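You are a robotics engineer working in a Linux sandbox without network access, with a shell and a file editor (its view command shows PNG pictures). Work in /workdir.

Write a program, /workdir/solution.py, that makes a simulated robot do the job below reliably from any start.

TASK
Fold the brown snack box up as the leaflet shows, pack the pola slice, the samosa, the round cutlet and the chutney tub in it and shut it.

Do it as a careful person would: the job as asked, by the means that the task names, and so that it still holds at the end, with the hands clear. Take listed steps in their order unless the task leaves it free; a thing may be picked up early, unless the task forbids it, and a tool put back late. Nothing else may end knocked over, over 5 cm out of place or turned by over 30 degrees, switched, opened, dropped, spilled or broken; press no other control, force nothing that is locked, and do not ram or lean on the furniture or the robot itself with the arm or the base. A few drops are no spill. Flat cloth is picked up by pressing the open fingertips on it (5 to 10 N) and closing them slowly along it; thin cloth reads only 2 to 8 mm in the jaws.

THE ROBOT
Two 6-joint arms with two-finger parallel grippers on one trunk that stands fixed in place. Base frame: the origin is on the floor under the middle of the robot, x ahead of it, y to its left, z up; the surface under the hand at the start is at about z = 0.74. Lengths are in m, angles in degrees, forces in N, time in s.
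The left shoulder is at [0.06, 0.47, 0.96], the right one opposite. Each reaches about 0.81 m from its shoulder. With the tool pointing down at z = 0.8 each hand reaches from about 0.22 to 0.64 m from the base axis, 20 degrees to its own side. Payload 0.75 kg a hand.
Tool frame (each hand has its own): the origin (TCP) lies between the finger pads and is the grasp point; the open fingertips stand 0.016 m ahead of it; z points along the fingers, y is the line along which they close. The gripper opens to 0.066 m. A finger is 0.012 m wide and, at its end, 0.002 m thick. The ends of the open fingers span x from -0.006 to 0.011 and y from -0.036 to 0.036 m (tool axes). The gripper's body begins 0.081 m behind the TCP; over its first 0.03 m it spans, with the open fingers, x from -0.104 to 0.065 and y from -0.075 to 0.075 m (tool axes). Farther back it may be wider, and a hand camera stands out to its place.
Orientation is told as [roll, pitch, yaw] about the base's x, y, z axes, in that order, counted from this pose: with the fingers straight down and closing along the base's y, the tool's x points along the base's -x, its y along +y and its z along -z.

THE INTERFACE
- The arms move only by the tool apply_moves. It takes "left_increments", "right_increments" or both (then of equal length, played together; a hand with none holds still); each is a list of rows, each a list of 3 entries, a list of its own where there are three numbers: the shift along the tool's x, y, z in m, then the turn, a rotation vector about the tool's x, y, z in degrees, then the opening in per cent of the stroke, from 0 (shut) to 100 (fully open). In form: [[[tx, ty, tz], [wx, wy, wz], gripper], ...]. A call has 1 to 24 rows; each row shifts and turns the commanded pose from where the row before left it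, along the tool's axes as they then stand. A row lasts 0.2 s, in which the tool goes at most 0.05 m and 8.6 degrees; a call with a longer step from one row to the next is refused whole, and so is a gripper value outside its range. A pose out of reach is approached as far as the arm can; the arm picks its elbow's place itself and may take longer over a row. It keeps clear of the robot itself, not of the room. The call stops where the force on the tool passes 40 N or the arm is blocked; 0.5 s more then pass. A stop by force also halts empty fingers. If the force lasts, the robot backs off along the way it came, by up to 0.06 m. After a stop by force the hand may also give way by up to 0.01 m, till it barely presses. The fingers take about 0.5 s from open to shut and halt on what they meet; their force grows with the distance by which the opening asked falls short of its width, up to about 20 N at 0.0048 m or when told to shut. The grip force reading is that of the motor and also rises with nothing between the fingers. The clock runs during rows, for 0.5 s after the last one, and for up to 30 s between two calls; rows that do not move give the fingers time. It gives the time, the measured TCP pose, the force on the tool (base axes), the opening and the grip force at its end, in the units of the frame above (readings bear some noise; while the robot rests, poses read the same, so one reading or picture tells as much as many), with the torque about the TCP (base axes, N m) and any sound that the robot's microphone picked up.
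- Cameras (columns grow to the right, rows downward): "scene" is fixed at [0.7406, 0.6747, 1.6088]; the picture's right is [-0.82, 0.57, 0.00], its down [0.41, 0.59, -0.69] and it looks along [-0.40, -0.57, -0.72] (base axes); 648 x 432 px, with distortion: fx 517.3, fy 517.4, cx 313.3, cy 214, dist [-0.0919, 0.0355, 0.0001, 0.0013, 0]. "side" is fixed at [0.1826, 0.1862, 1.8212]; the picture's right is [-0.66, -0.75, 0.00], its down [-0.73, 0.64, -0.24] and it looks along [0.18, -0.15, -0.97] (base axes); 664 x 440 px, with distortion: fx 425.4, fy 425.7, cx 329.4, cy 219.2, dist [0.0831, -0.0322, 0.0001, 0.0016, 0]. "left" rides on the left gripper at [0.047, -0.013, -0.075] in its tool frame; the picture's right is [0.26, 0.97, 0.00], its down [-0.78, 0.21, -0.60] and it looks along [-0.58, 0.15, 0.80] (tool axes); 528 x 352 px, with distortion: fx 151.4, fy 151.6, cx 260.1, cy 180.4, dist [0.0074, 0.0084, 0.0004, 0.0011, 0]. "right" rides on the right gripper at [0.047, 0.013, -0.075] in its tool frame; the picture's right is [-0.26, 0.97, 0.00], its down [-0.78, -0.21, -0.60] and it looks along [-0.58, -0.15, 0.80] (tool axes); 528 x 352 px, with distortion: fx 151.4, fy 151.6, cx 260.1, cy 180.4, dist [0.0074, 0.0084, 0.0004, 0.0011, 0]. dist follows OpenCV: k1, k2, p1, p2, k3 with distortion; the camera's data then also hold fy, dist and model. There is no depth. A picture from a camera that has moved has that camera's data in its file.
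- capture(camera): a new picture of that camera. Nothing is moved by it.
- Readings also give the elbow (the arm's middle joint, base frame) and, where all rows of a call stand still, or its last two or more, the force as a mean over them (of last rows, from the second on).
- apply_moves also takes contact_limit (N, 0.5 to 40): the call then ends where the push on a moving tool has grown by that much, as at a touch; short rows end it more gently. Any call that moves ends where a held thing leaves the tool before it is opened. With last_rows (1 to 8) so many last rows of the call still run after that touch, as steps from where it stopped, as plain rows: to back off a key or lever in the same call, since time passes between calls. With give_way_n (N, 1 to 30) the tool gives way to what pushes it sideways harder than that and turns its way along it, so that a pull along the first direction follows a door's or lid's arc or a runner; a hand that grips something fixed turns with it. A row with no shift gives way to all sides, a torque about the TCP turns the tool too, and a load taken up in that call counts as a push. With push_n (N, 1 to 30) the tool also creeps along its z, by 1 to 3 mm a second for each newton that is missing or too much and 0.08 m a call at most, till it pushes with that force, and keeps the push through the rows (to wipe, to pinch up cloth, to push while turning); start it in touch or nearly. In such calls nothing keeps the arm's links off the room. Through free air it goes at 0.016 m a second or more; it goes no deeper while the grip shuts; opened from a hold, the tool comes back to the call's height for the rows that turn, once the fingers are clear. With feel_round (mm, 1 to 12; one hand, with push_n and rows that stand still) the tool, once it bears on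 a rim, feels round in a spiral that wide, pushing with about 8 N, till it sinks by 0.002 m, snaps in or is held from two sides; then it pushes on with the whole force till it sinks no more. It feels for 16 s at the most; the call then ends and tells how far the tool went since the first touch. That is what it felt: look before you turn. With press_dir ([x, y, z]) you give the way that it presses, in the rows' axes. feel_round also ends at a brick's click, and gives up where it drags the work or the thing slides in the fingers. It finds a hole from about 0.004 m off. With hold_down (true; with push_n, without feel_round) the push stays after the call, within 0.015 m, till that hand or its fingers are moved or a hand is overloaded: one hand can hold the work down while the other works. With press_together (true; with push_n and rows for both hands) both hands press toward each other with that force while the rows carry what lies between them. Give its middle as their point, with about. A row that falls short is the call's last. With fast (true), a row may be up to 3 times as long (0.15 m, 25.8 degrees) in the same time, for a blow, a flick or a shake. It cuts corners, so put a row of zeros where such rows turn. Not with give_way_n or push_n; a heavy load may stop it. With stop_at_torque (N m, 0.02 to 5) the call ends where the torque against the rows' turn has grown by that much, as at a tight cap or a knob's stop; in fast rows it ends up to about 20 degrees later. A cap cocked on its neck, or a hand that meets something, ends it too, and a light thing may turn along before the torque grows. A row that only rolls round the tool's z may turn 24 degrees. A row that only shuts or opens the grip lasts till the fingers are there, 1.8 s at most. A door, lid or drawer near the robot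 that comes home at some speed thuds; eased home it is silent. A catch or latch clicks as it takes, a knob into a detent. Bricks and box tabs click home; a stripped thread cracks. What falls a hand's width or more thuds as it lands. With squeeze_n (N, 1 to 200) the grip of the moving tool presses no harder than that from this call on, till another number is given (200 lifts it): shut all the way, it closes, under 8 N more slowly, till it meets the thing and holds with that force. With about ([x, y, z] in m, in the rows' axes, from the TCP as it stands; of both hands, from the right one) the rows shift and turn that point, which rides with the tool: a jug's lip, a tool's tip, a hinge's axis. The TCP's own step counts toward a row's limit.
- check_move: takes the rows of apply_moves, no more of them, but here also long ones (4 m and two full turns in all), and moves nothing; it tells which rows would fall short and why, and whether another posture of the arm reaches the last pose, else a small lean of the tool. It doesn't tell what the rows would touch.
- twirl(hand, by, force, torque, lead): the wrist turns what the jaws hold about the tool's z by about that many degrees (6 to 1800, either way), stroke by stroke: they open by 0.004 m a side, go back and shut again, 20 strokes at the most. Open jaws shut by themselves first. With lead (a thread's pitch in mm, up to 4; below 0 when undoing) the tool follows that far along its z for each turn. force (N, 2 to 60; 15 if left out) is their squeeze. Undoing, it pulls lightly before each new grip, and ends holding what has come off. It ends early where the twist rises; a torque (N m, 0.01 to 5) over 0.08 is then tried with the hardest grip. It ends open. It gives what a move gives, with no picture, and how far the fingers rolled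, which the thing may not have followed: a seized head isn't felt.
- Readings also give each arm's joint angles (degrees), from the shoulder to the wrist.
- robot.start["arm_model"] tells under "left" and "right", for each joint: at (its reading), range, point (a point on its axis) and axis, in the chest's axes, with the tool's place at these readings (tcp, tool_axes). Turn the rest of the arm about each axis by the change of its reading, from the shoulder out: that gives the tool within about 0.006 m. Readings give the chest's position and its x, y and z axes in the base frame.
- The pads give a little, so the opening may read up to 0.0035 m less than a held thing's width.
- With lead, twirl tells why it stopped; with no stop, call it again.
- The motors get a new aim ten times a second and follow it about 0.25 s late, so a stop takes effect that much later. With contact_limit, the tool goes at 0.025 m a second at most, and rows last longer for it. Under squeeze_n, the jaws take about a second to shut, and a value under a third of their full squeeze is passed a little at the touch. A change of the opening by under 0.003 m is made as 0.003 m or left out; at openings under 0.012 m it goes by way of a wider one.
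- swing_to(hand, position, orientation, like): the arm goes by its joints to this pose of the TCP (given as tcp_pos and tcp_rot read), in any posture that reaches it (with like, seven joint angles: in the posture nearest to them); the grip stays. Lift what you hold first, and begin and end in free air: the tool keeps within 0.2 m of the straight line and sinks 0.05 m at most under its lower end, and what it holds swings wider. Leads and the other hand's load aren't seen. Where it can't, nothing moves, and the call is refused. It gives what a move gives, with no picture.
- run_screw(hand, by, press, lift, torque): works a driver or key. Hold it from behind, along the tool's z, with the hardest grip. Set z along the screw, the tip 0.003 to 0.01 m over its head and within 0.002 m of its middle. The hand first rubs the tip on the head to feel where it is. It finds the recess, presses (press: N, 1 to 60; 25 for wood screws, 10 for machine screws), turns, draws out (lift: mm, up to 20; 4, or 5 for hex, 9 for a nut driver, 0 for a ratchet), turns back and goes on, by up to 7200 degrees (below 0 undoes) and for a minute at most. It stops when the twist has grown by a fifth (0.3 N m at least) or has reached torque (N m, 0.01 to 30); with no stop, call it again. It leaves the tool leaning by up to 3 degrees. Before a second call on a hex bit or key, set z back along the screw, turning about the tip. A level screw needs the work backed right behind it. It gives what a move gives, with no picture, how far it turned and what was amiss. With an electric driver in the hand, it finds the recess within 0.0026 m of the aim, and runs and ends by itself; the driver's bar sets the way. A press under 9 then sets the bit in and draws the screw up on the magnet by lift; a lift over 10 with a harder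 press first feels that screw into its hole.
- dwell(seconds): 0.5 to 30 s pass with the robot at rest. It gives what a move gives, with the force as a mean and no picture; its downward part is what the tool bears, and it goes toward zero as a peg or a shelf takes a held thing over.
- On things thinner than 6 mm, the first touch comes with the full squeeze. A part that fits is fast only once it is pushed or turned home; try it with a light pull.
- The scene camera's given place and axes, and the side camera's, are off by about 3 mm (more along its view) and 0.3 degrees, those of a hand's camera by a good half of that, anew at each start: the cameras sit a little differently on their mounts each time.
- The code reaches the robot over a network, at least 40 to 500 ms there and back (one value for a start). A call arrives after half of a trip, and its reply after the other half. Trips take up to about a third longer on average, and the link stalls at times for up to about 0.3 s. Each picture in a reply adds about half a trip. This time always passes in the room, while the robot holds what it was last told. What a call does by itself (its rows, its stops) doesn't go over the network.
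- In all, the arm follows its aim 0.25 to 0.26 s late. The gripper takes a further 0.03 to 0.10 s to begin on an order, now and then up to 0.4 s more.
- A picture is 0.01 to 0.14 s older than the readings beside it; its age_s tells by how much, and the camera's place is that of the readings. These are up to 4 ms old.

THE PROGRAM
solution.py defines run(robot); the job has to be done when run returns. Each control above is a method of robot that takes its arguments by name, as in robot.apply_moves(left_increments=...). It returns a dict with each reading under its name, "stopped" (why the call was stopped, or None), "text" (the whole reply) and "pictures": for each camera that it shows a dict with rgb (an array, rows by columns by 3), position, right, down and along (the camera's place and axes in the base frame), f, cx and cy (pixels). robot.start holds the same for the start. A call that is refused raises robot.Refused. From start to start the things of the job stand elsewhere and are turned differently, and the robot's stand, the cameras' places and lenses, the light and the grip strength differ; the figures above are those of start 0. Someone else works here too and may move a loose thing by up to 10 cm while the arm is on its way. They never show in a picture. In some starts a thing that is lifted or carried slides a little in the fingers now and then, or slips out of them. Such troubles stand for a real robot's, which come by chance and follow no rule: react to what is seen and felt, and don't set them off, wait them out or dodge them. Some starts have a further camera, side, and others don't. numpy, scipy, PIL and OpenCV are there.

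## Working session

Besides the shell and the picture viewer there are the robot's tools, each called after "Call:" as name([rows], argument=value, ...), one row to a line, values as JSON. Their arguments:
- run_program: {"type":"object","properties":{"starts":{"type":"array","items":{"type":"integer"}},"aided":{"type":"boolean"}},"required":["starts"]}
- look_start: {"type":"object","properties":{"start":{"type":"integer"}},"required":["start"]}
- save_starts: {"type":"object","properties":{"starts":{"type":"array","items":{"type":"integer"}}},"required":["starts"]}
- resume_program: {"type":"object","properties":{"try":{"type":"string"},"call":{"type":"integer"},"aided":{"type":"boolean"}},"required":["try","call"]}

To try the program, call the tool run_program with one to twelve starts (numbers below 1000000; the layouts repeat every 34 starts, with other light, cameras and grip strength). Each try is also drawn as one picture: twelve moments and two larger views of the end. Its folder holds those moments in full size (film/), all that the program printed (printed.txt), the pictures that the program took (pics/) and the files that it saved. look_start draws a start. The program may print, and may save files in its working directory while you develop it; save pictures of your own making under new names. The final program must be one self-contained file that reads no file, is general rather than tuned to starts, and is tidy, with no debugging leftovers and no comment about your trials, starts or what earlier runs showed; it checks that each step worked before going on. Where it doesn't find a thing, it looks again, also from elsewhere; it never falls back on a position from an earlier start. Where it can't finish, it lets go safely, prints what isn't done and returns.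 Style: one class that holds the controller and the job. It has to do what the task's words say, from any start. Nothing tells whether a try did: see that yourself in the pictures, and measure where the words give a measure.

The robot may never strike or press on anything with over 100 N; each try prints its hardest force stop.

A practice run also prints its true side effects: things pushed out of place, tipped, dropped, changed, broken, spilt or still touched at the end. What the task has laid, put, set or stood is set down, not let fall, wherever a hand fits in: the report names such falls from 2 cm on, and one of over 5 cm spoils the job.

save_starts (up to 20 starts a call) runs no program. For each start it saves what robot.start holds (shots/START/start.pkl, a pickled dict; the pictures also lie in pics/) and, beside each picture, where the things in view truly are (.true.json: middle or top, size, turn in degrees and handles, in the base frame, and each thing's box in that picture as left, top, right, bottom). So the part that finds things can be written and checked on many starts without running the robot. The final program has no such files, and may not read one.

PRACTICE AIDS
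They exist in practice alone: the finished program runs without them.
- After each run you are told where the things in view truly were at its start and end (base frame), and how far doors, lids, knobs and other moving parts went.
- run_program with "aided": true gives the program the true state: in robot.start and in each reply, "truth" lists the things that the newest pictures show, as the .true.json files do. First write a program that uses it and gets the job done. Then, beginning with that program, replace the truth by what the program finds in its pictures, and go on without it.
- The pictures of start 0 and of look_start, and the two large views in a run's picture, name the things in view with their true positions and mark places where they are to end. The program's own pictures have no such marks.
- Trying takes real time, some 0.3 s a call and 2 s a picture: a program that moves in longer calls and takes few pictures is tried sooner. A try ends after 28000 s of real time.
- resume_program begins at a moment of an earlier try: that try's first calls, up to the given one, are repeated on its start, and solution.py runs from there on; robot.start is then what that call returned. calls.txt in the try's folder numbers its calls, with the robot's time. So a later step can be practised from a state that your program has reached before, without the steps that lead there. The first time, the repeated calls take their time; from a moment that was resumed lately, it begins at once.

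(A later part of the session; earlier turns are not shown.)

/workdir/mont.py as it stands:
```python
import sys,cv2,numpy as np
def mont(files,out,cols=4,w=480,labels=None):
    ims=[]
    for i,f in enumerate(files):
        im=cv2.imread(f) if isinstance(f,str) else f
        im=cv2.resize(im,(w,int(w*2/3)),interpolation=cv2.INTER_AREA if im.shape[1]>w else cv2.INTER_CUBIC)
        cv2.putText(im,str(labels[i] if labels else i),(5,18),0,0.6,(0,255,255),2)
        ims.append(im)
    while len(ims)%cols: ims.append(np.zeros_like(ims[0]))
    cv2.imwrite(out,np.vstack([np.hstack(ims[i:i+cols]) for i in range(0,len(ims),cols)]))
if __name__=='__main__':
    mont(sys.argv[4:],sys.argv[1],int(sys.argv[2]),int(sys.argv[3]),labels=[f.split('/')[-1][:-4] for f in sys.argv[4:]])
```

View /workdir/v/a.png

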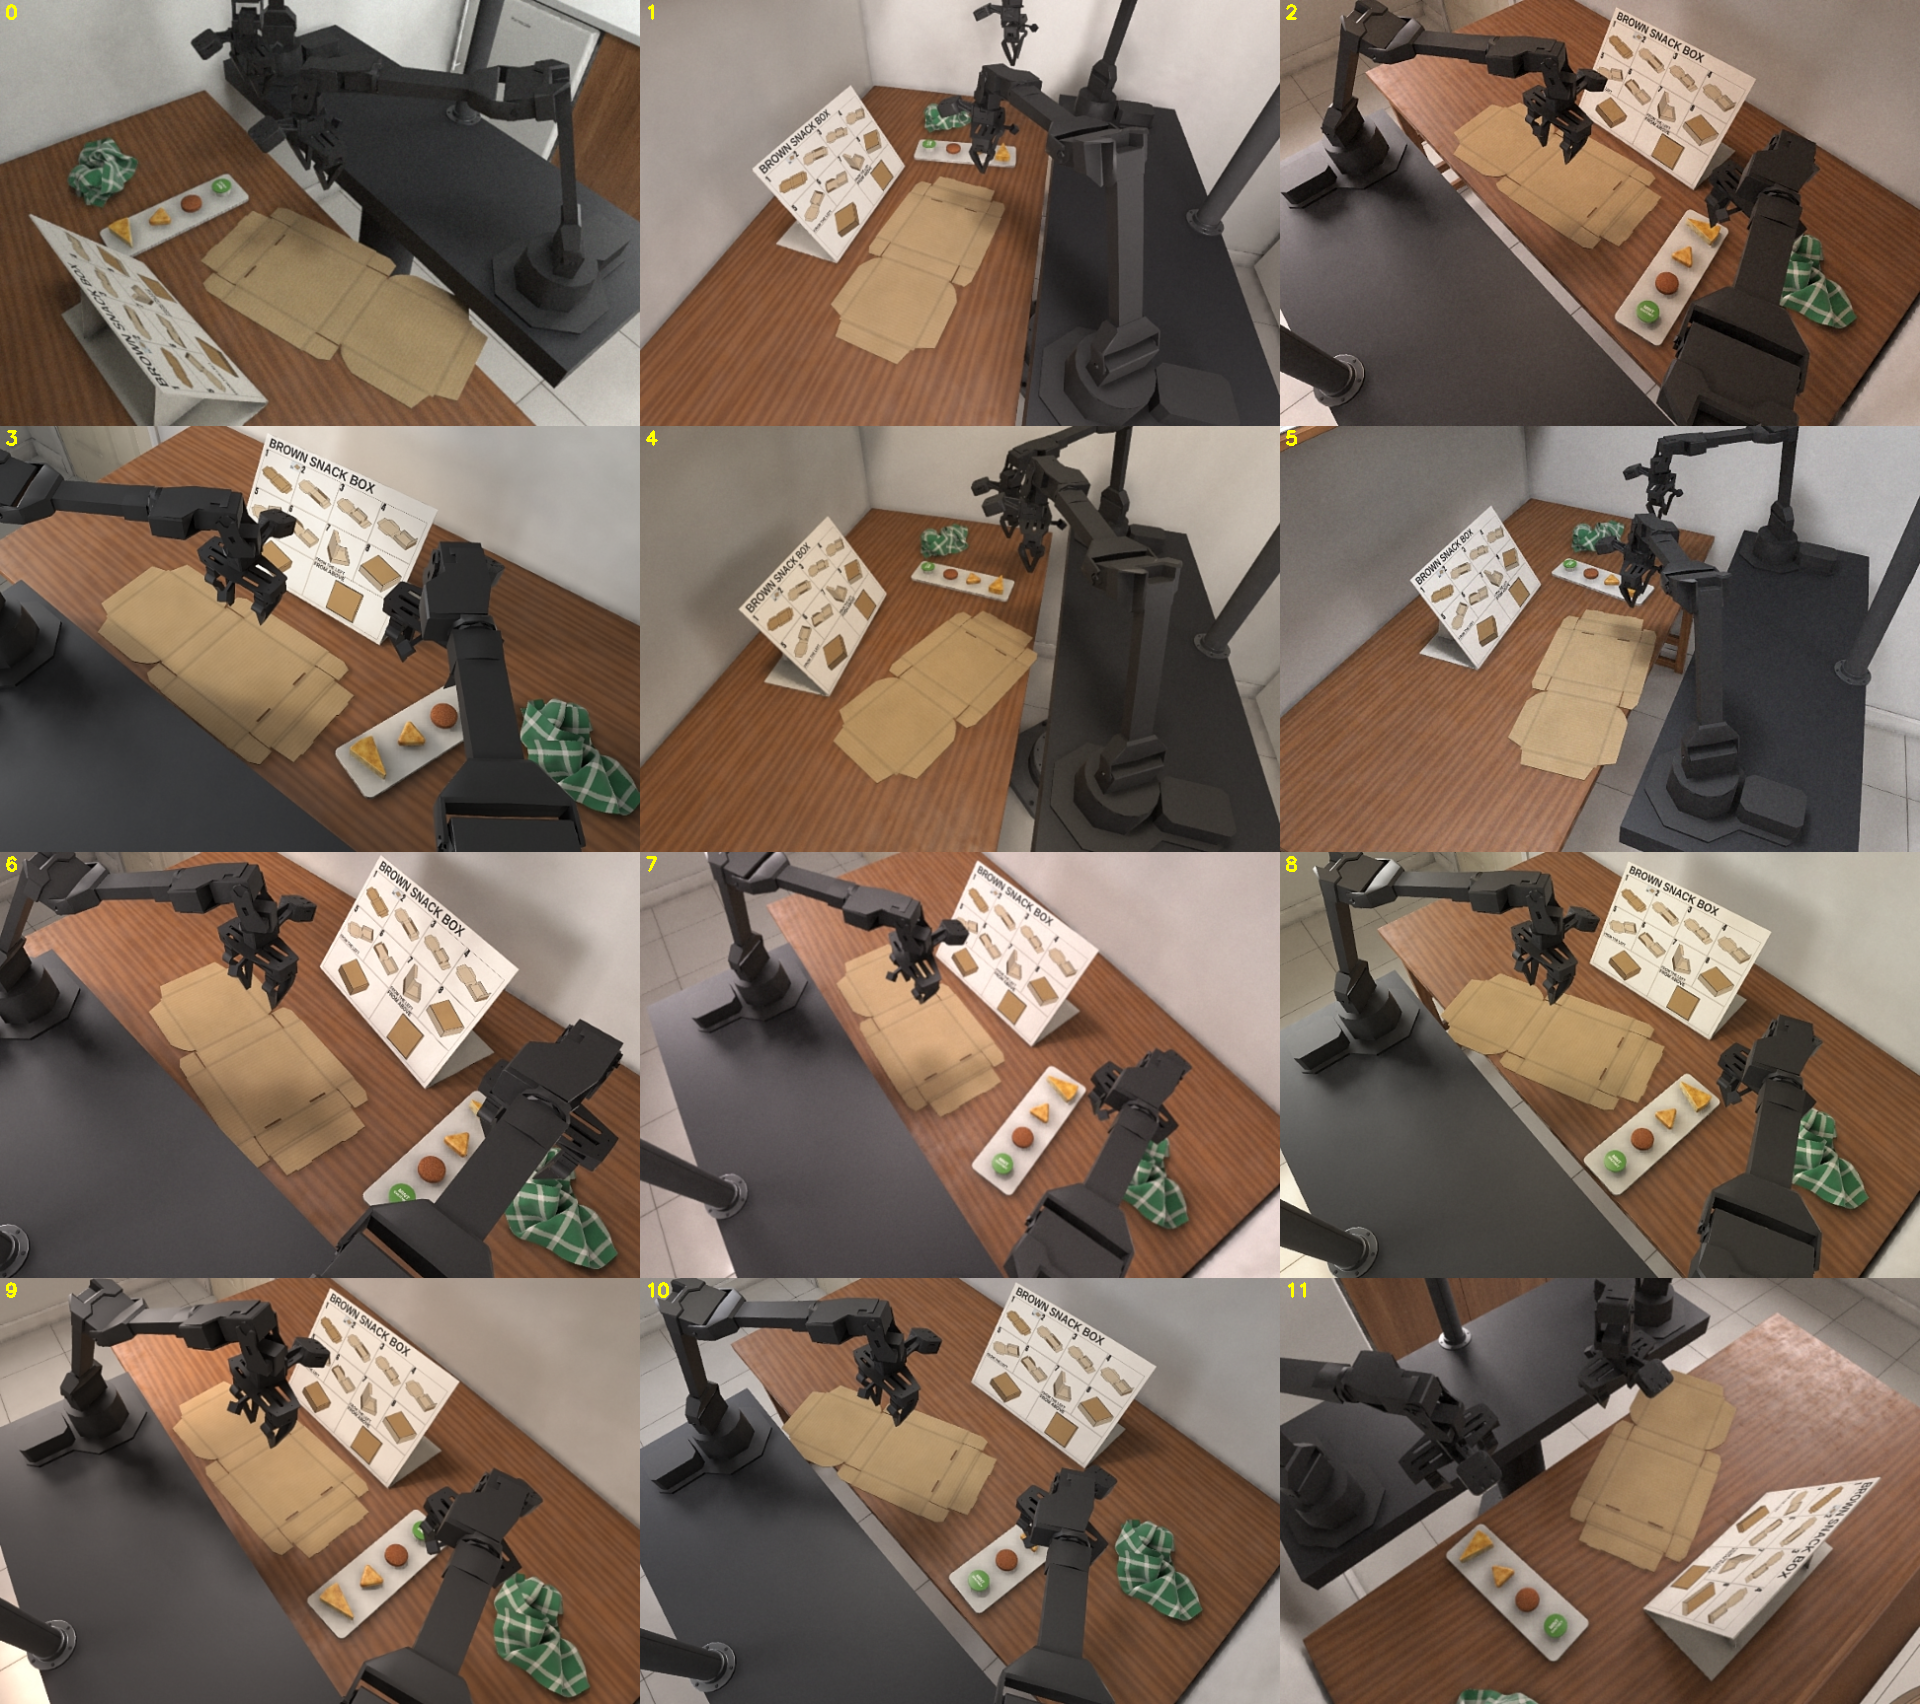

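View /workdir/v/b.png

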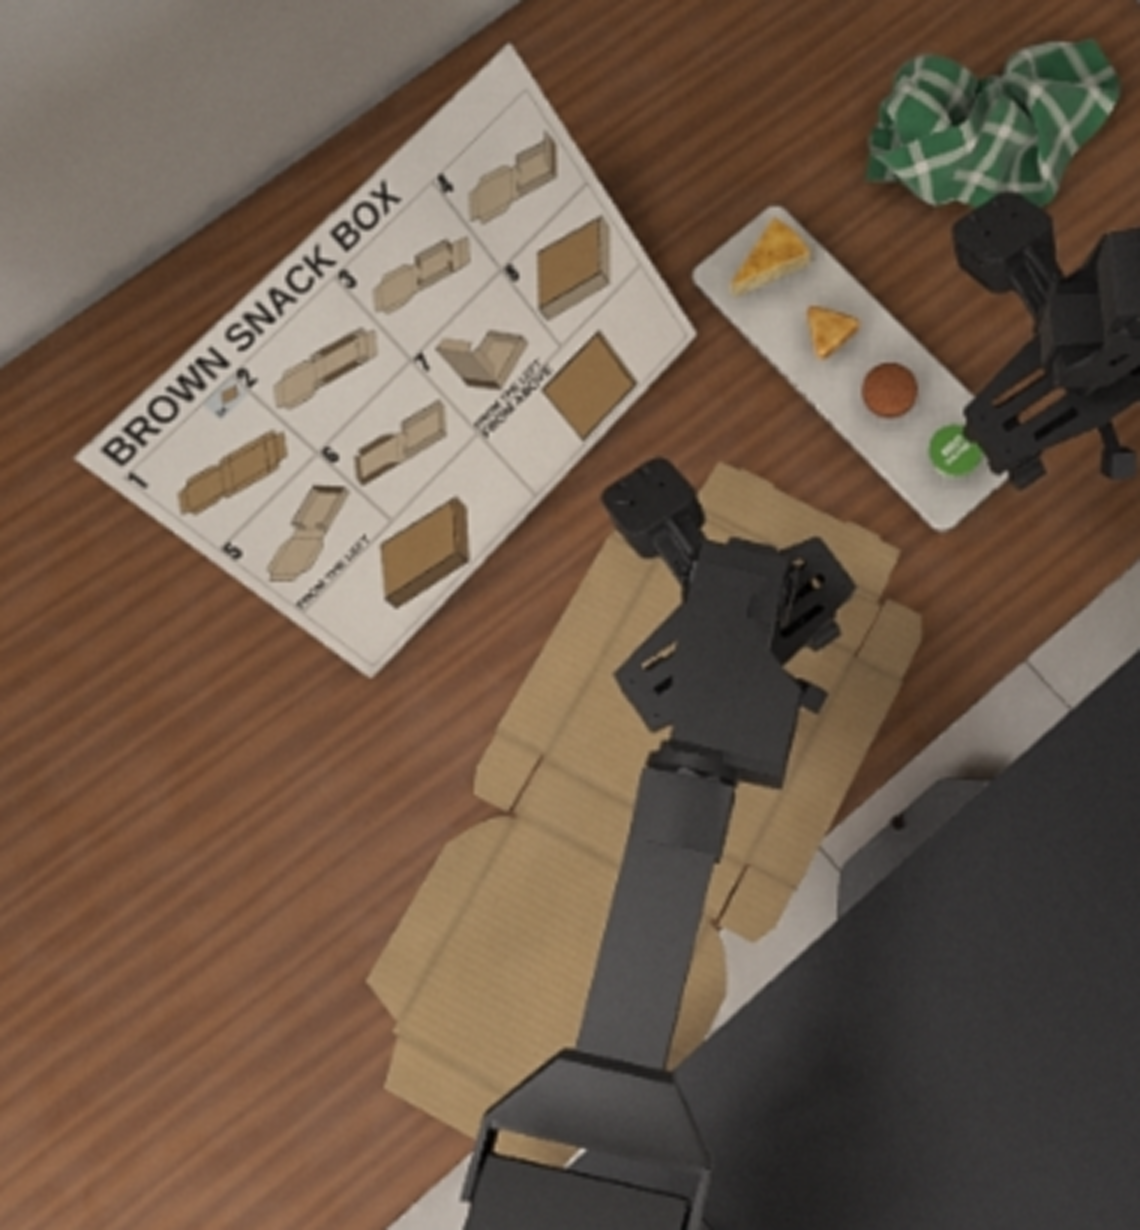

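```bash
cd /workdir; cat > /workdir/tab.py <<'E'
import json,glob,pickle,numpy as np
names=set()
for s in range(34):
    d=pickle.load(open(f'shots/{s}/start.pkl','rb'))
    T={}
    for f in glob.glob(f'shots/{s}/pics/*.true.json'):
        for t in json.load(open(f))['things']: T[t['name']]=t
    names|=set(T)
    b=T['brown snack box']
    print(s,'side' in d['pictures'],b['centre'][:2],b['yaw'],[(k[:4],T[k]['centre'][:2],T[k].get('yaw')) for k in ('pola slice','chutney tub') if k in T], np.round(d['pictures']['scene']['position'],2), np.round(d['pictures']['side']['position'],2) if 'side' in d['pictures'] else '')
    for k in T:
        if k not in ('pola slice','samosa','round cutlet','chutney tub') and 'brown' not in k and s in(1,7): print('   ',T[k])
print(names)
E
python3 tab.py; python3 -c "
import json,glob
T={}
for f in glob.glob('shots/3/pics/*.true.json'):
    for t in json.load(open(f))['things']: T[t['name']]=t
for t in T.values(): t.pop('box',None); print(t)
"
```

```text
0 True [0.388, 0.13] 22.0 [('pola', [0.659, -0.175], -89.0), ('chut', [0.409, -0.182], -89.0)] [0.74 0.67 1.61] [0.18 0.19 1.82]
1 True [0.453, 0.095] -8.0 [('pola', [0.338, -0.275], 97.0), ('chut', [0.587, -0.245], 97.0)] [0.25 0.75 1.47] [0.1  0.05 1.74]
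    {'name': 'small white board', 'centre': [0.462, -0.26, 0.745], 'size': [0.11, 0.34, 0.01], 'yaw': 97.0, 'tilt': 0, 'foot_top_z': [0.74, 0.75], 'box': [-49, -28, 117, 146]}
2 True [0.443, 0.119] 10.0 [('pola', [0.556, -0.198], -77.0), ('chut', [0.313, -0.256], -77.0)] [-0.   -0.42  1.6 ] [-0.1  -0.09  2.1 ]
3 True [0.351, 0.113] 0.0 [('pola', [0.344, -0.199], 71.0), ('chut', [0.58, -0.28], 71.0)] [-0.04 -0.37  1.64] [-0.11  0.23  2.12]
4 True [0.41, 0.144] -25.0 [('pola', [0.382, -0.2], 85.0), ('chut', [0.631, -0.221], 85.0)] [0.26 0.81 1.52] [0.24 0.09 1.81]
5 True [0.431, 0.117] 8.0 [('pola', [0.438, -0.215], 83.0), ('chut', [0.686, -0.246], 83.0)] [0.04 1.04 1.71] [ 0.12 -0.    1.79]
6 True [0.349, 0.02] -9.0 [('pola', [0.59, -0.346], -91.0), ('chut', [0.34, -0.342], -91.0)] [-0.01 -0.48  1.62] [-0.02 -0.06  2.12]
7 True [0.364, 0.141] -1.0 [('pola', [0.557, -0.161], -72.0), ('chut', [0.319, -0.237], -72.0)] [ 0.09 -0.38  1.65] [-0.02  0.    2.13]
    {'name': 'green napkin', 'centre': [0.588, -0.414, 0.763], 'corners': [[0.514, -0.522, 0.759], [0.583, -0.562, 0.754], [0.668, -0.391, 0.778], [0.621, -0.31, 0.741]], 'top_z': 0.816, 'own_corners': [[0.603, -0.417, 0.741], [0.621, -0.31, 0.741], [0.556, -0.345, 0.754], [0.571, -0.533, 0.741]], 'lies_open': 0.23}
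    {'name': 'small white board', 'centre': [0.438, -0.2, 0.745], 'size': [0.11, 0.34, 0.01], 'yaw': -72.0, 'tilt': 0, 'foot_top_z': [0.74, 0.75], 'box': [-49, -28, 125, 137]}
8 True [0.432, 0.145] 23.0 [('pola', [0.533, -0.151], -89.0), ('chut', [0.283, -0.154], -89.0)] [ 0.02 -0.37  1.63] [0.04 0.12 2.15]
9 True [0.369, 0.126] 6.0 [('pola', [0.287, -0.21], 96.0), ('chut', [0.536, -0.183], 96.0)] [ 0.08 -0.41  1.62] [ 0.46 -0.02  2.15]
10 True [0.409, 0.177] 23.0 [('pola', [0.555, -0.202], -93.0), ('chut', [0.305, -0.189], -93.0)] [ 0.08 -0.35  1.66] [0.63 0.17 2.19]
11 True [0.43, 0.128] 25.0 [('pola', [0.309, -0.288], 98.0), ('chut', [0.557, -0.254], 98.0)] [ 0.76 -0.33  1.68] [0.2  0.05 1.85]
12 True [0.33, 0.108] 7.0 [('pola', [0.32, -0.241], 88.0), ('chut', [0.569, -0.251], 88.0)] [0.29 0.83 1.49] [ 0.09 -0.08  1.79]
13 True [0.472, 0.078] -19.0 [('pola', [0.658, -0.2], -87.0), ('chut', [0.408, -0.214], -87.0)] [-0.02 -0.36  1.51] [0.12 0.18 2.1 ]
14 True [0.385, 0.176] 1.0 [('pola', [0.559, -0.197], -95.0), ('chut', [0.31, -0.176], -95.0)] [-0.02  0.86  1.4 ] [0.2  0.05 1.83]
15 True [0.459, 0.092] 8.0 [('pola', [0.558, -0.199], -89.0), ('chut', [0.308, -0.205], -89.0)] [-0.12 -0.33  1.52] [0.62 0.12 1.78]
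16 True [0.348, 0.172] 15.0 [('pola', [0.387, -0.151], 9.0), ('chut', [0.429, -0.398], 9.0)] [ 0.24 -0.54  1.73] [0.56 0.05 1.92]
17 True [0.393, 0.122] 32.0 [('pola', [0.539, -0.193], -101.0), ('chut', [0.294, -0.144], -101.0)] [ 0.69 -0.41  1.57] [ 0.12 -0.02  1.79]
18 True [0.457, 0.031] -2.0 [('pola', [0.552, -0.284], -100.0), ('chut', [0.306, -0.241], -100.0)] [ 0.1  -0.43  1.64] [ 0.05 -0.06  2.13]
19 True [0.392, 0.117] 22.0 [('pola', [0.357, -0.266], 104.0), ('chut', [0.599, -0.206], 104.0)] [ 0.09 -0.38  1.68] [0.69 0.33 1.79]
20 True [0.376, 0.196] 36.0 [('pola', [0.358, -0.228], 94.0), ('chut', [0.608, -0.21], 94.0)] [0.72 1.   1.86] [0.03 0.09 1.84]
21 True [0.282, 0.041] -21.0 [('pola', [0.325, -0.263], 106.0), ('chut', [0.565, -0.195], 106.0)] [0.63 0.73 1.38] [ 0.08 -0.05  1.75]
22 True [0.396, 0.133] -22.0 [('pola', [0.551, -0.187], -94.0), ('chut', [0.302, -0.172], -94.0)] [-0.28 -0.31  1.87] [0.3  0.35 1.79]
23 True [0.358, 0.072] -17.0 [('pola', [0.334, -0.202], 84.0), ('chut', [0.583, -0.227], 84.0)] [0.23 0.79 1.47] [ 0.08 -0.04  2.11]
24 True [0.432, 0.162] -7.0 [('pola', [0.349, -0.217], 85.0), ('chut', [0.598, -0.237], 85.0)] [0.77 0.68 1.61] [0.09 0.01 1.79]
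25 True [0.517, 0.215] -20.0 [('pola', [0.474, -0.352], -174.0), ('chut', [0.446, -0.103], -174.0)] [0.29 1.26 1.54] [0.36 0.3  1.86]
26 True [0.439, 0.092] 12.0 [('pola', [0.559, -0.199], -86.0), ('chut', [0.309, -0.215], -86.0)] [0.65 0.69 1.55] [ 0.02 -0.02  2.13]
27 True [0.452, 0.177] -18.0 [('pola', [0.38, -0.231], 104.0), ('chut', [0.623, -0.17], 104.0)] [0.14 0.82 1.46] [-0.06  0.23  2.08]
28 True [0.396, 0.123] 18.0 [('pola', [0.56, -0.196], -90.0), ('chut', [0.31, -0.197], -90.0)] [0.15 0.84 1.5 ] [-0.12 -0.08  2.09]
29 True [0.488, 0.135] -8.0 [('pola', [0.65, -0.176], -90.0), ('chut', [0.4, -0.178], -90.0)] [ 0.46 -0.5   1.64] [0.22 0.08 1.84]
30 True [0.489, 0.174] 2.0 [('pola', [0.554, -0.195], -89.0), ('chut', [0.304, -0.198], -89.0)] [0.43 0.78 1.63] [-0.09  0.01  2.12]
31 True [0.474, 0.173] -12.0 [('pola', [0.681, -0.237], -94.0), ('chut', [0.431, -0.222], -94.0)] [ 0.15 -0.47  1.56] [0.3  0.05 1.84]
32 True [0.401, 0.105] -9.0 [('pola', [0.55, -0.157], -86.0), ('chut', [0.301, -0.176], -86.0)] [-0.   -0.27  1.63] [0.75 0.04 2.1 ]
33 True [0.428, 0.066] -15.0 [('pola', [0.684, -0.278], -100.0), ('chut', [0.438, -0.236], -100.0)] [0.14 0.71 1.52] [-0.03  0.15  2.11]
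{'brown snack box back wall', 'brown snack box right side', 'brown snack box', 'brown snack box inner wall', 'green napkin', 'small white board', 'brown snack box left front ear', 'brown snack box left back ear', 'chutney tub', 'brown snack box right back ear', 'pola slice', 'brown snack box right front ear', 'brown snack box lid', 'brown snack box inside', 'brown snack box wall top', 'samosa', 'round cutlet', 'brown snack box left side', 'brown snack box front wall', 'brown snack box left lid wing'}
{'name': 'brown snack box', 'centre': [0.351, 0.113, 0.741], 'size': [0.193, 0.203, 0.003], 'yaw': 0.0, 'tilt': 0, 'foot_top_z': [0.74, 0.743]}
{'name': 'pola slice', 'centre': [0.344, -0.199, 0.761], 'size': [0.079, 0.048, 0.022], 'yaw': 71.0, 'tilt': 0, 'foot_top_z': [0.75, 0.772]}
{'name': 'brown snack box inside', 'top': [0.351, 0.115, 0.743], 'size': [0.166, 0.166], 'yaw': 0.0}
{'name': 'samosa', 'centre': [0.422, -0.225, 0.759], 'size': [0.05, 0.045, 0.019], 'yaw': 71.0, 'tilt': 0, 'foot_top_z': [0.75, 0.769]}
{'name': 'round cutlet', 'centre': [0.502, -0.253, 0.759], 'size': [0.05, 0.05, 0.019], 'yaw': -109.0, 'tilt': 0, 'foot_top_z': [0.75, 0.769]}
{'name': 'chutney tub', 'centre': [0.58, -0.28, 0.761], 'size': [0.047, 0.047, 0.023], 'yaw': 71.0, 'tilt': 0, 'foot_top_z': [0.75, 0.773]}
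{'name': 'brown snack box front wall', 'centre': [0.35, -0.012, 0.741], 'moves': 'turns', 'axis': [-1.0, 0.01, 0.0], 'pivot': [0.35, 0.012, 0.741], 'now': -0.0, 'shut_open': [90.0, 0.0]}
{'name': 'brown snack box wall top', 'centre': [0.35, -0.04, 0.741], 'moves': 'turns', 'axis': [-1.0, 0.01, 0.0], 'pivot': [0.35, -0.036, 0.741], 'now': -0.0, 'shut_open': [90.0, 0.0]}
{'name': 'brown snack box left side', 'centre': [0.23, 0.114, 0.741], 'moves': 'turns', 'axis': [0.01, 1.0, 0.0], 'pivot': [0.254, 0.114, 0.741], 'now': 0.0, 'shut_open': [90.0, 0.0]}
{'name': 'brown snack box right side', 'centre': [0.471, 0.113, 0.741], 'moves': 'turns', 'axis': [-0.01, -1.0, 0.0], 'pivot': [0.447, 0.113, 0.741], 'now': 0.0, 'shut_open': [90.0, 0.0]}
{'name': 'brown snack box inner wall', 'centre': [0.35, -0.067, 0.741], 'handles': [[0.35, -0.082, 0.741]], 'moves': 'turns', 'axis': [-1.0, 0.01, 0.0], 'pivot': [0.35, -0.043, 0.741], 'now': 0.0, 'shut_open': [90.0, 0.0]}
{'name': 'brown snack box left front ear', 'centre': [0.23, -0.013, 0.741], 'handles': [[0.239, -0.036, 0.741]], 'moves': 'turns', 'axis': [-1.0, 0.01, 0.0], 'pivot': [0.229, 0.016, 0.741], 'now': -0.0, 'shut_open': [90.0, 0.0]}
{'name': 'brown snack box right front ear', 'centre': [0.471, -0.015, 0.741], 'handles': [[0.466, -0.037, 0.741]], 'moves': 'turns', 'axis': [-1.0, 0.01, 0.0], 'pivot': [0.471, 0.015, 0.741], 'now': -0.0, 'shut_open': [90.0, 0.0]}
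{'name': 'brown snack box back wall', 'centre': [0.351, 0.239, 0.741], 'moves': 'turns', 'axis': [1.0, -0.01, 0.0], 'pivot': [0.351, 0.215, 0.741], 'now': -0.0, 'shut_open': [90.0, 0.0]}
{'name': 'small white board', 'centre': [0.462, -0.239, 0.745], 'size': [0.11, 0.34, 0.01], 'yaw': 71.0, 'tilt': 0, 'foot_top_z': [0.74, 0.75]}
{'name': 'brown snack box left back ear', 'centre': [0.231, 0.239, 0.741], 'handles': [[0.241, 0.26, 0.741]], 'moves': 'turns', 'axis': [1.0, -0.01, 0.0], 'pivot': [0.23, 0.212, 0.741], 'now': 0.0, 'shut_open': [90.0, 0.0]}
```

```bash
cd /workdir; python3 -c "
from mont import *
mont([f'shots/{s}/pics/000_scene.png' for s in range(12,34)],'v/a.png',4,480,labels=list(range(12,34)))
im=cv2.imread('shots/6/pics/000_scene.png'); cv2.imwrite('v/b.png',cv2.resize(im[0:250,310:540],None,fx=5,fy=5,interpolation=cv2.INTER_CUBIC))
"
```

```text
(no output)
```

View /workdir/v/a.png

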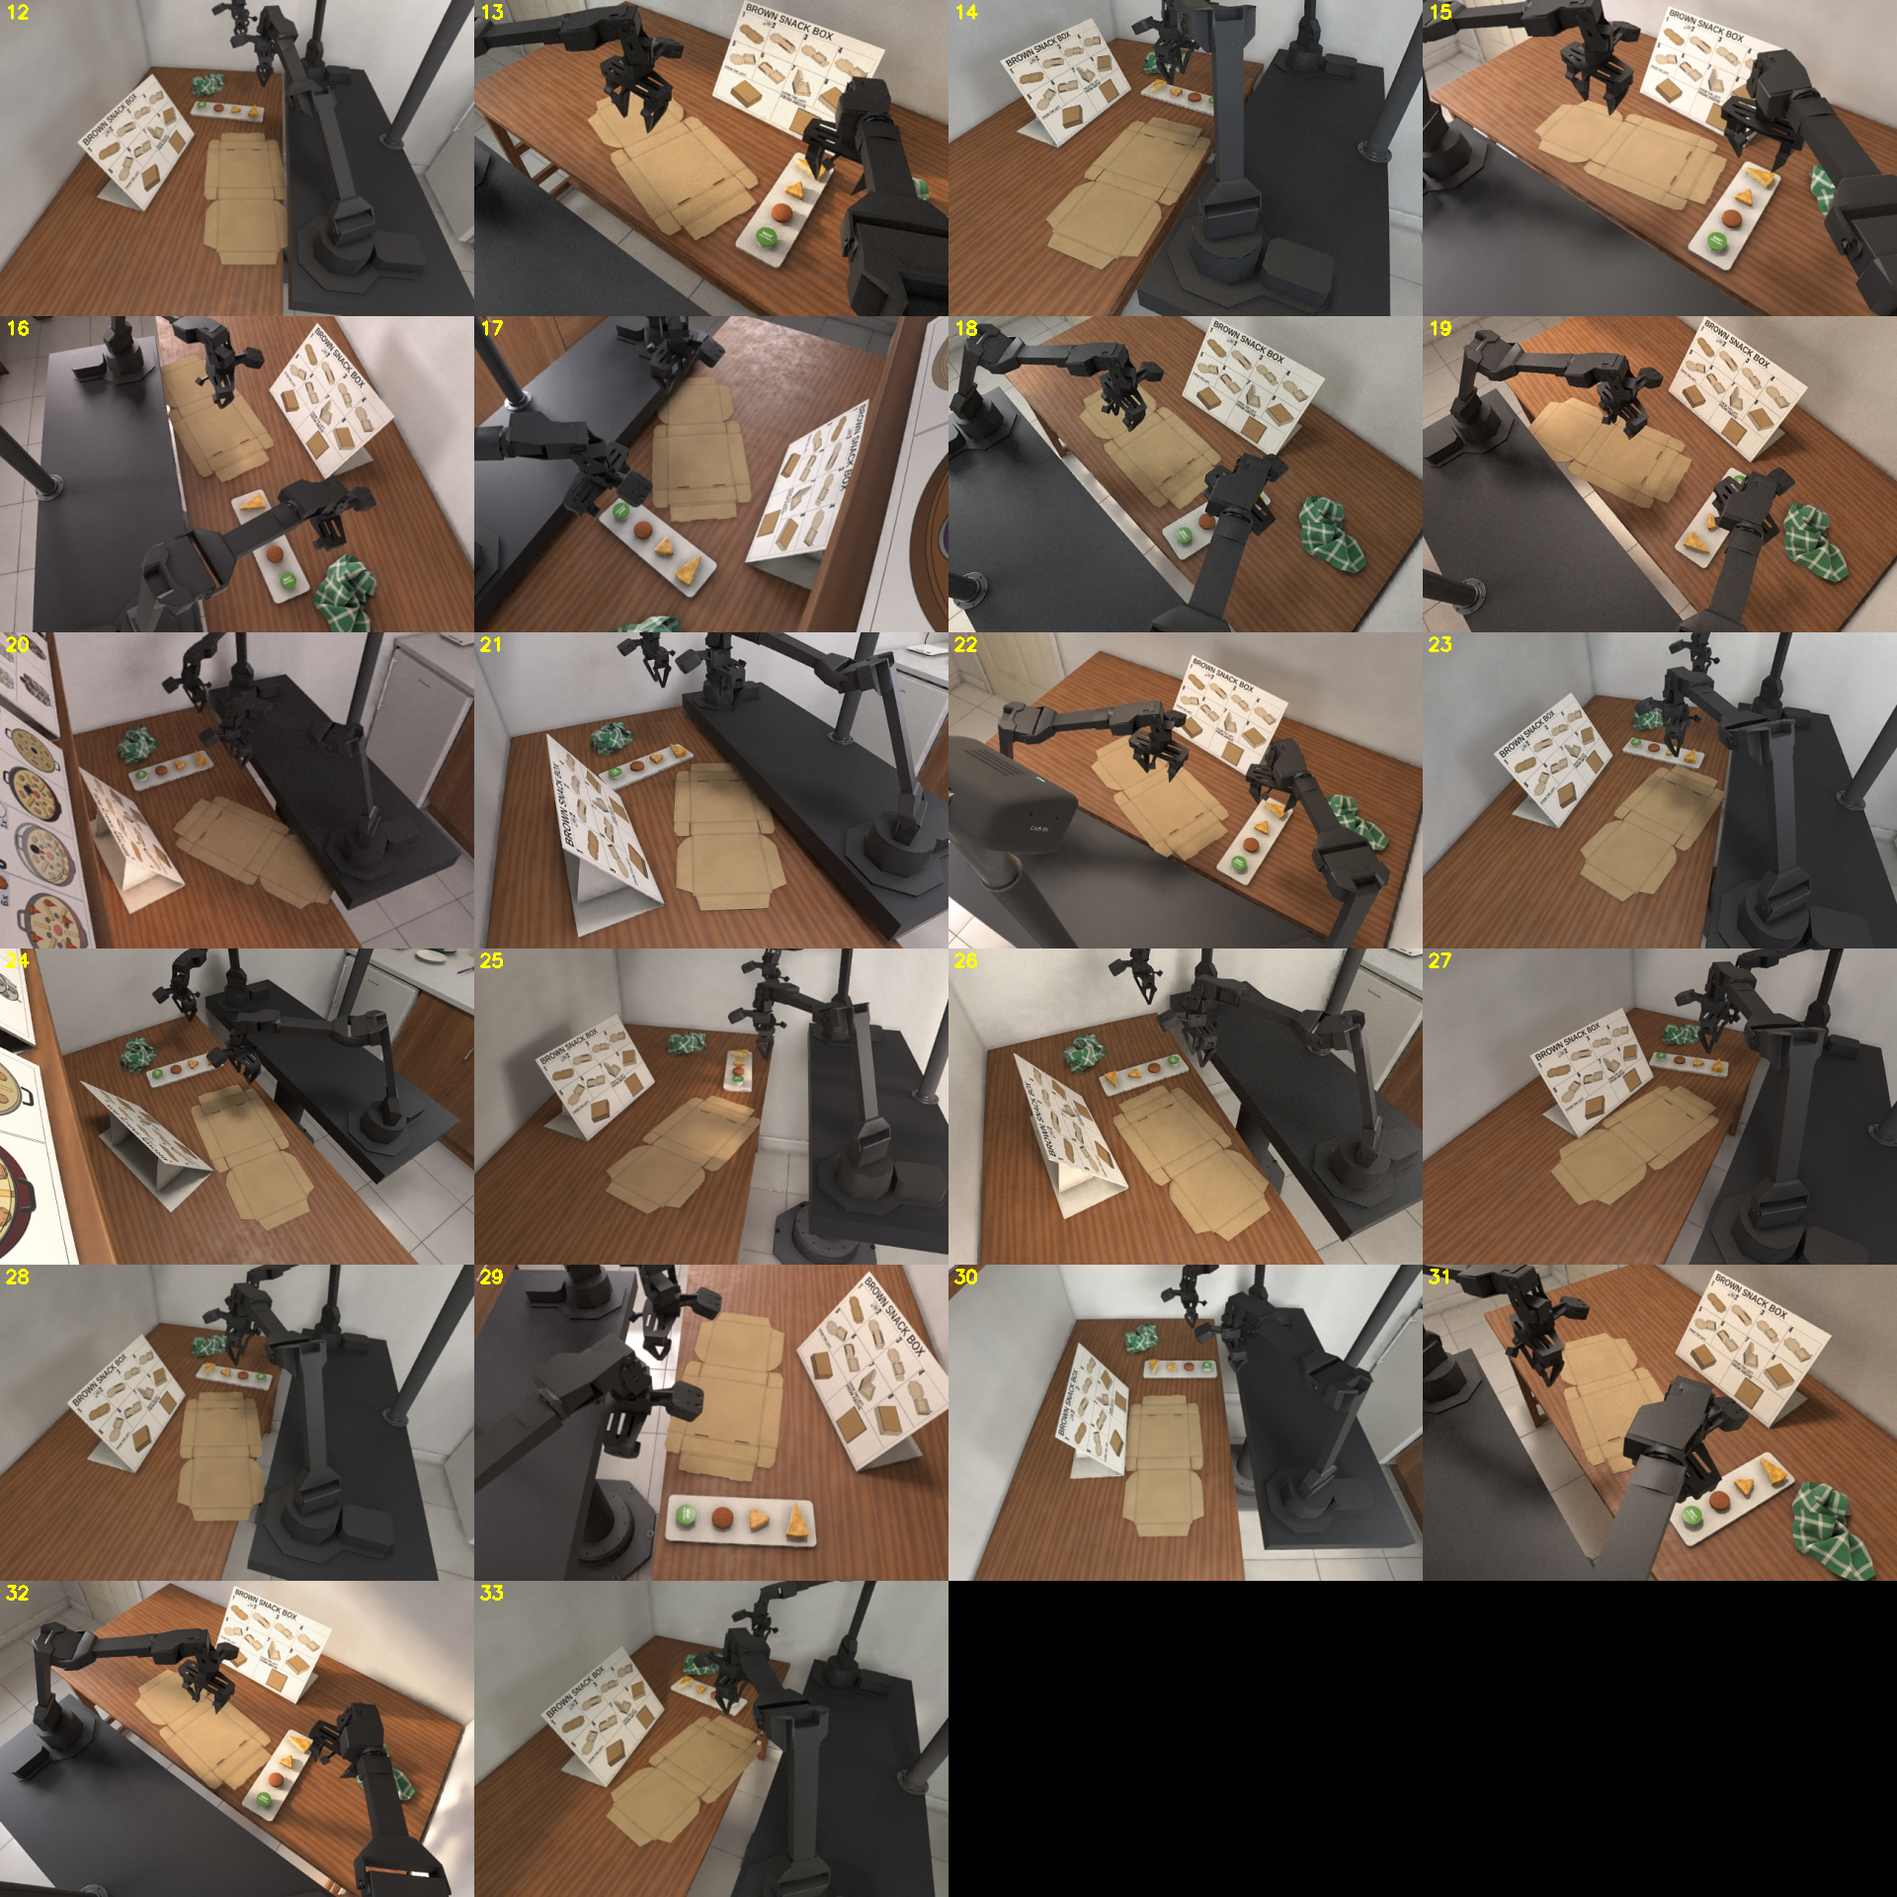

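```bash
cd /workdir; cat > solution.py <<'E'
import numpy as np, os, sys, pickle
from scipy.spatial.transform import Rotation as Ro
R0=np.diag([-1.,1,-1])
def rpy(a): return Ro.from_euler('xyz',a,degrees=True).as_matrix()@R0
def run(robot):
    print(os.getcwd(), os.listdir('.'), sys.version, [a for a in dir(robot) if a[0]!='_'])
    s=robot.start
    print([t['name'] for t in s['truth']] if isinstance(s['truth'],list) else s['truth'])
    cmd={h:[np.array(s[h+'_tcp_pos']),rpy(s[h+'_tcp_rot'])] for h in('left','right')}
    def go(h,p,R,g=100,**kw):
        p0,Ra=cmd[h]; p=np.array(p)
        rv=Ro.from_matrix(Ra.T@R).as_rotvec()
        n=int(max(np.linalg.norm(p-p0)/0.04,np.degrees(np.linalg.norm(rv))/8,1)+1)
        rows=[];Rc=Ra
        for i in range(n):
            rows.append([(Rc.T@(p-p0)/n).tolist(),np.degrees(rv/n).tolist(),g]); Rc=Rc@Ro.from_rotvec(rv/n).as_matrix()
        r=robot.apply_moves(**{h+'_increments':rows},**kw)
        cmd[h]=[p,R]
        print(h,'goal',p,'got',r[h+'_tcp_pos'],r[h+'_tcp_rot'],r[h+'_wrist_force'],r['time'],r['stopped'],list(r['pictures']))
        return r
    r=go('left',[0.34,0.11,1.0],rpy([0,0,0])); print(r['text']); print(r.keys())
    for i in range(3): r=go('left',[0.34,0.11,1.0],rpy([0,0,0]))
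    print(robot.dwell(seconds=1)['text'])
    r=go('left',[0.34,0.35,1.05],rpy([0,0,0]))
    r=go('right',[0.3,-0.35,1.05],rpy([0,0,0]))
    for c in('scene','side'): r=robot.capture(camera=c)
    print(r['text'])
    r=go('left',[0.45,0.2,0.95],rpy([0,-20,0]))
    robot.capture(camera='left')
    r=go('left',[0.58,0.17,0.93],rpy([0,-20,0]))
    robot.capture(camera='left')
    r=go('left',[0.58,0.07,0.93],rpy([0,-20,0]))
    robot.capture(camera='left')
    r=go('left',[0.58,0.27,0.93],rpy([0,-20,0]))
    robot.capture(camera='left')
    print(robot.check_move(left_increments=[[[0,0,0.1],[0,0,0],100],[[-0.5,0,0.],[0,0,0],100]]))
    pickle.dump(r,open('r.pkl','wb'))
E
```

```text
(no output)
```

Call:
run_program(starts=[0], aided=true)

```text
start 0: the program ran to its end; ended at 23 s after 18 calls; force stops 0; side effects: none; picture: runs/003_start0/film.png
truly, at the start (base frame, m): brown snack box middle [0.388, 0.13, 0.741], turned 22.0 degrees; pola slice middle [0.659, -0.175, 0.761], turned -89.0 degrees; brown snack box inside top [0.387, 0.132, 0.743], turned 22.0 degrees; samosa middle [0.577, -0.178, 0.759], turned -89.0 degrees; round cutlet middle [0.492, -0.18, 0.759], turned 91.0 degrees; chutney tub middle [0.409, -0.182, 0.761], turned -89.0 degrees; brown snack box left side middle [0.275, 0.086, 0.741], turned to 0.0 degrees (shut 90.0, open 0.0); brown snack box front wall middle [0.434, 0.013, 0.741], turned to -0.0 degrees (shut 90.0, open 0.0); brown snack box back wall middle [0.341, 0.247, 0.741], turned to -0.0 degrees (shut 90.0, open 0.0); brown snack box left front ear middle [0.322, -0.033, 0.741], turned to -0.0 degrees (shut 90.0, open 0.0); brown snack box left back ear middle [0.23, 0.202, 0.741], turned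 to 0.0 degrees (shut 90.0, open 0.0); brown snack box wall top middle [0.444, -0.012, 0.741], turned to -0.0 degrees (shut 90.0, open 0.0); brown snack box right side middle [0.5, 0.174, 0.741], turned to 0.0 degrees (shut 90.0, open 0.0); brown snack box inner wall middle [0.454, -0.037, 0.741], turned to 0.0 degrees (shut 90.0, open 0.0); brown snack box right front ear middle [0.547, 0.056, 0.741], turned to -0.0 degrees (shut 90.0, open 0.0); brown snack box right back ear middle [0.454, 0.291, 0.741], turned to 0.0 degrees (shut 90.0, open 0.0)
truly, at the end (base frame, m): brown snack box middle [0.388, 0.13, 0.741], turned 22.0 degrees; pola slice middle [0.659, -0.175, 0.761], turned -89.0 degrees; brown snack box inside top [0.387, 0.132, 0.743], turned 22.0 degrees; samosa middle [0.577, -0.178, 0.759], turned -89.0 degrees; round cutlet middle [0.492, -0.18, 0.759], turned 91.0 degrees; chutney tub middle [0.409, -0.182, 0.761], turned -89.0 degrees; brown snack box right back ear middle [0.454, 0.291, 0.741], turned to 0.0 degrees (shut 90.0, open 0.0); snack box leaflet middle [0.717, 0.134, 0.873], turned -81.0 degrees; brown snack box right side middle [0.5, 0.174, 0.741], turned to 0.0 degrees (shut 90.0, open 0.0); brown snack box right lid wing middle [0.399, 0.403, 0.741], turned to 0.0 degrees (shut 90.0, open 0.0); brown snack box right front ear middle [0.547, 0.056, 0.741], turned to -0.0 degrees (shut 90.0, open 0.0); brown snack box back wall middle [0.341, 0.247, 0.741], turned to -0.0 degrees (shut 90.0, open 0.0); brown snack box lid middle [0.297, 0.359, 0.741], turned to -0.0 degrees (shut 90.0, open 0.0); brown snack box front wall middle [0.434, 0.013, 0.741], turned to -0.0 degrees (shut 90.0, open 0.0); brown snack box wall top middle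 [0.444, -0.012, 0.741], turned to -0.0 degrees (shut 90.0, open 0.0); brown snack box inner wall middle [0.454, -0.037, 0.741], turned to 0.0 degrees (shut 90.0, open 0.0)
truly, parts that move: brown snack box left side turns from 90 (shut) to 0 (open) degrees: 0 at the start, 0 to 0 on the way, 0 at the end; brown snack box front wall turns from 90 (shut) to 0 (open) degrees: -0 at the start, -0 to -0 on the way, -0 at the end; brown snack box back wall turns from 90 (shut) to 0 (open) degrees: -0 at the start, -0 to -0 on the way, -0 at the end; brown snack box left front ear turns from 90 (shut) to 0 (open) degrees: -0 at the start, -0 to -0 on the way, -0 at the end; brown snack box left back ear turns from 90 (shut) to 0 (open) degrees: 0 at the start, 0 to 0 on the way, 0 at the end; brown snack box wall top turns from 90 (shut) to 0 (open) degrees: -0 at the start, -0 to -0 on the way, -0 at the end; brown snack box right side turns from 90 (shut) to 0 (open) degrees: 0 at the start, 0 to 0 on the way, 0 at the end; brown snack box inner wall turns from 90 (shut) to 0 (open) degrees: 0 at the start, 0 to 0 on the way, 0 at the end
87, 0.132, 0.743], 'size': [0.166, 0.166], 'yaw': 22.0}, {'name': 'samosa', 'centre': [0.577, -0.178, 0.759], 'size': [0.05, 0.045, 0.019], 'yaw': -89.0, 'tilt': 0, 'foot_top_z': [0.75, 0.769]}, {'name': 'round cutlet', 'centre': [0.492, -0.18, 0.759], 'size': [0.05, 0.05, 0.019], 'yaw': 91.0, 'tilt': 0, 'foot_top_z': [0.75, 0.769]}, {'name': 'chutney tub', 'centre': [0.409, -0.182, 0.761], 'size': [0.047, 0.047, 0.023], 'yaw': -89.0, 'tilt': 0, 'foot_top_z': [0.75, 0.773]}, {'name': 'brown snack box right back ear', 'centre': [0.454, 0.291, 0.741], 'handles': [[0.442, 0.308, 0.741]], 'moves': 'turns', 'axis': [0.93, 0.37, 0.0], 'pivot':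 [0.464, 0.266, 0.741], 'now': 0.0, 'shut_open': [90.0, 0.0]}, {'name': 'snack box leaflet', 'centre': [0.717, 0.134, 0.873], 'size': [0.42, 0.193, 0.265], 'yaw': -81.0, 'tilt': 0, 'foot_top_z': [0.74, 1.005]}, {'name': 'brown snack box right side', 'centre': [0.5, 0.174, 0.741], 'moves': 'turns', 'axis': [0.37, -0.93, 0.0], 'pivot': [0.477, 0.166, 0.741], 'now': 0.0, 'shut_open': [90.0, 0.0]}, {'name': 'brown snack box right lid wing', 'centre': [0.399, 0.403, 0.741], 'handles': [[0.407, 0.418, 0.741]], 'moves': 'turns', 'axis': [0.37, -0.93, 0.0], 'pivot': [0.383, 0.393, 0.741], 'now': 0.0, 'shut_open': [90.0, 0.0]}, {'name': 'brown snack box right front ear', 'centre': [0.547, 0.056, 0.741], 'handles': [[0.551, 0.033, 0.741]], 'moves': 'turns', 'axis': [-0.93, -0.37, 0.0], 'pivot': [0.536, 0.083, 0.741], 'now': -0.0, 'shut_open': [90.0, 0.0]}, {'name': 'brown snack box back wall', 'centre': [0.341, 0.247, 0.741], 'moves': 'turns', 'axis': [0.93, 0.37, 0.0], 'pivot': [0.35, 0.225, 0.741], 'now': -0.0, 'shut_open': [90.0, 0.0]}, {'name': 'brown snack box lid', 'centre': [0.297, 0.359, 0.741], 'moves': 'turns', 'axis': [0.93, 0.37, 0.0], 'pivot': [0.333, 0.269, 0.741], 'now': -0.0, 'shut_open': [90.0, 0.0]}, {'name': 'brown snack box front wall', 'centre': [0.434, 0.013, 0.741], 'moves': 'turns', 'axis': [-0.93, -0.37, 0.0], 'pivot': [0.425, 0.036, 0.741], 'now': -0.0, 'shut_open': [90.0, 0.0]}, {'name': 'brown snack box wall top', 'centre': [0.444, -0.012, 0.741], 'moves': 'turns', 'axis': [-0.93, -0.37, 0.0], 'pivot': [0.443, -0.009, 0.741], 'now': -0.0, 'shut_open': [90.0, 0.0]}, {'name': 'brown snack box inner wall', 'centre': [0.454, -0.037, 0.741], 'handles': [[0.46, -0.052, 0.741]], 'moves': 'turns', 'axis': [-0.93, -0.37, 0.0], 'pivot': [0.445, -0.015, 0.741], 'now':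 0.0, 'shut_open': [90.0, 0.0]}], 'pictures': {}}
```

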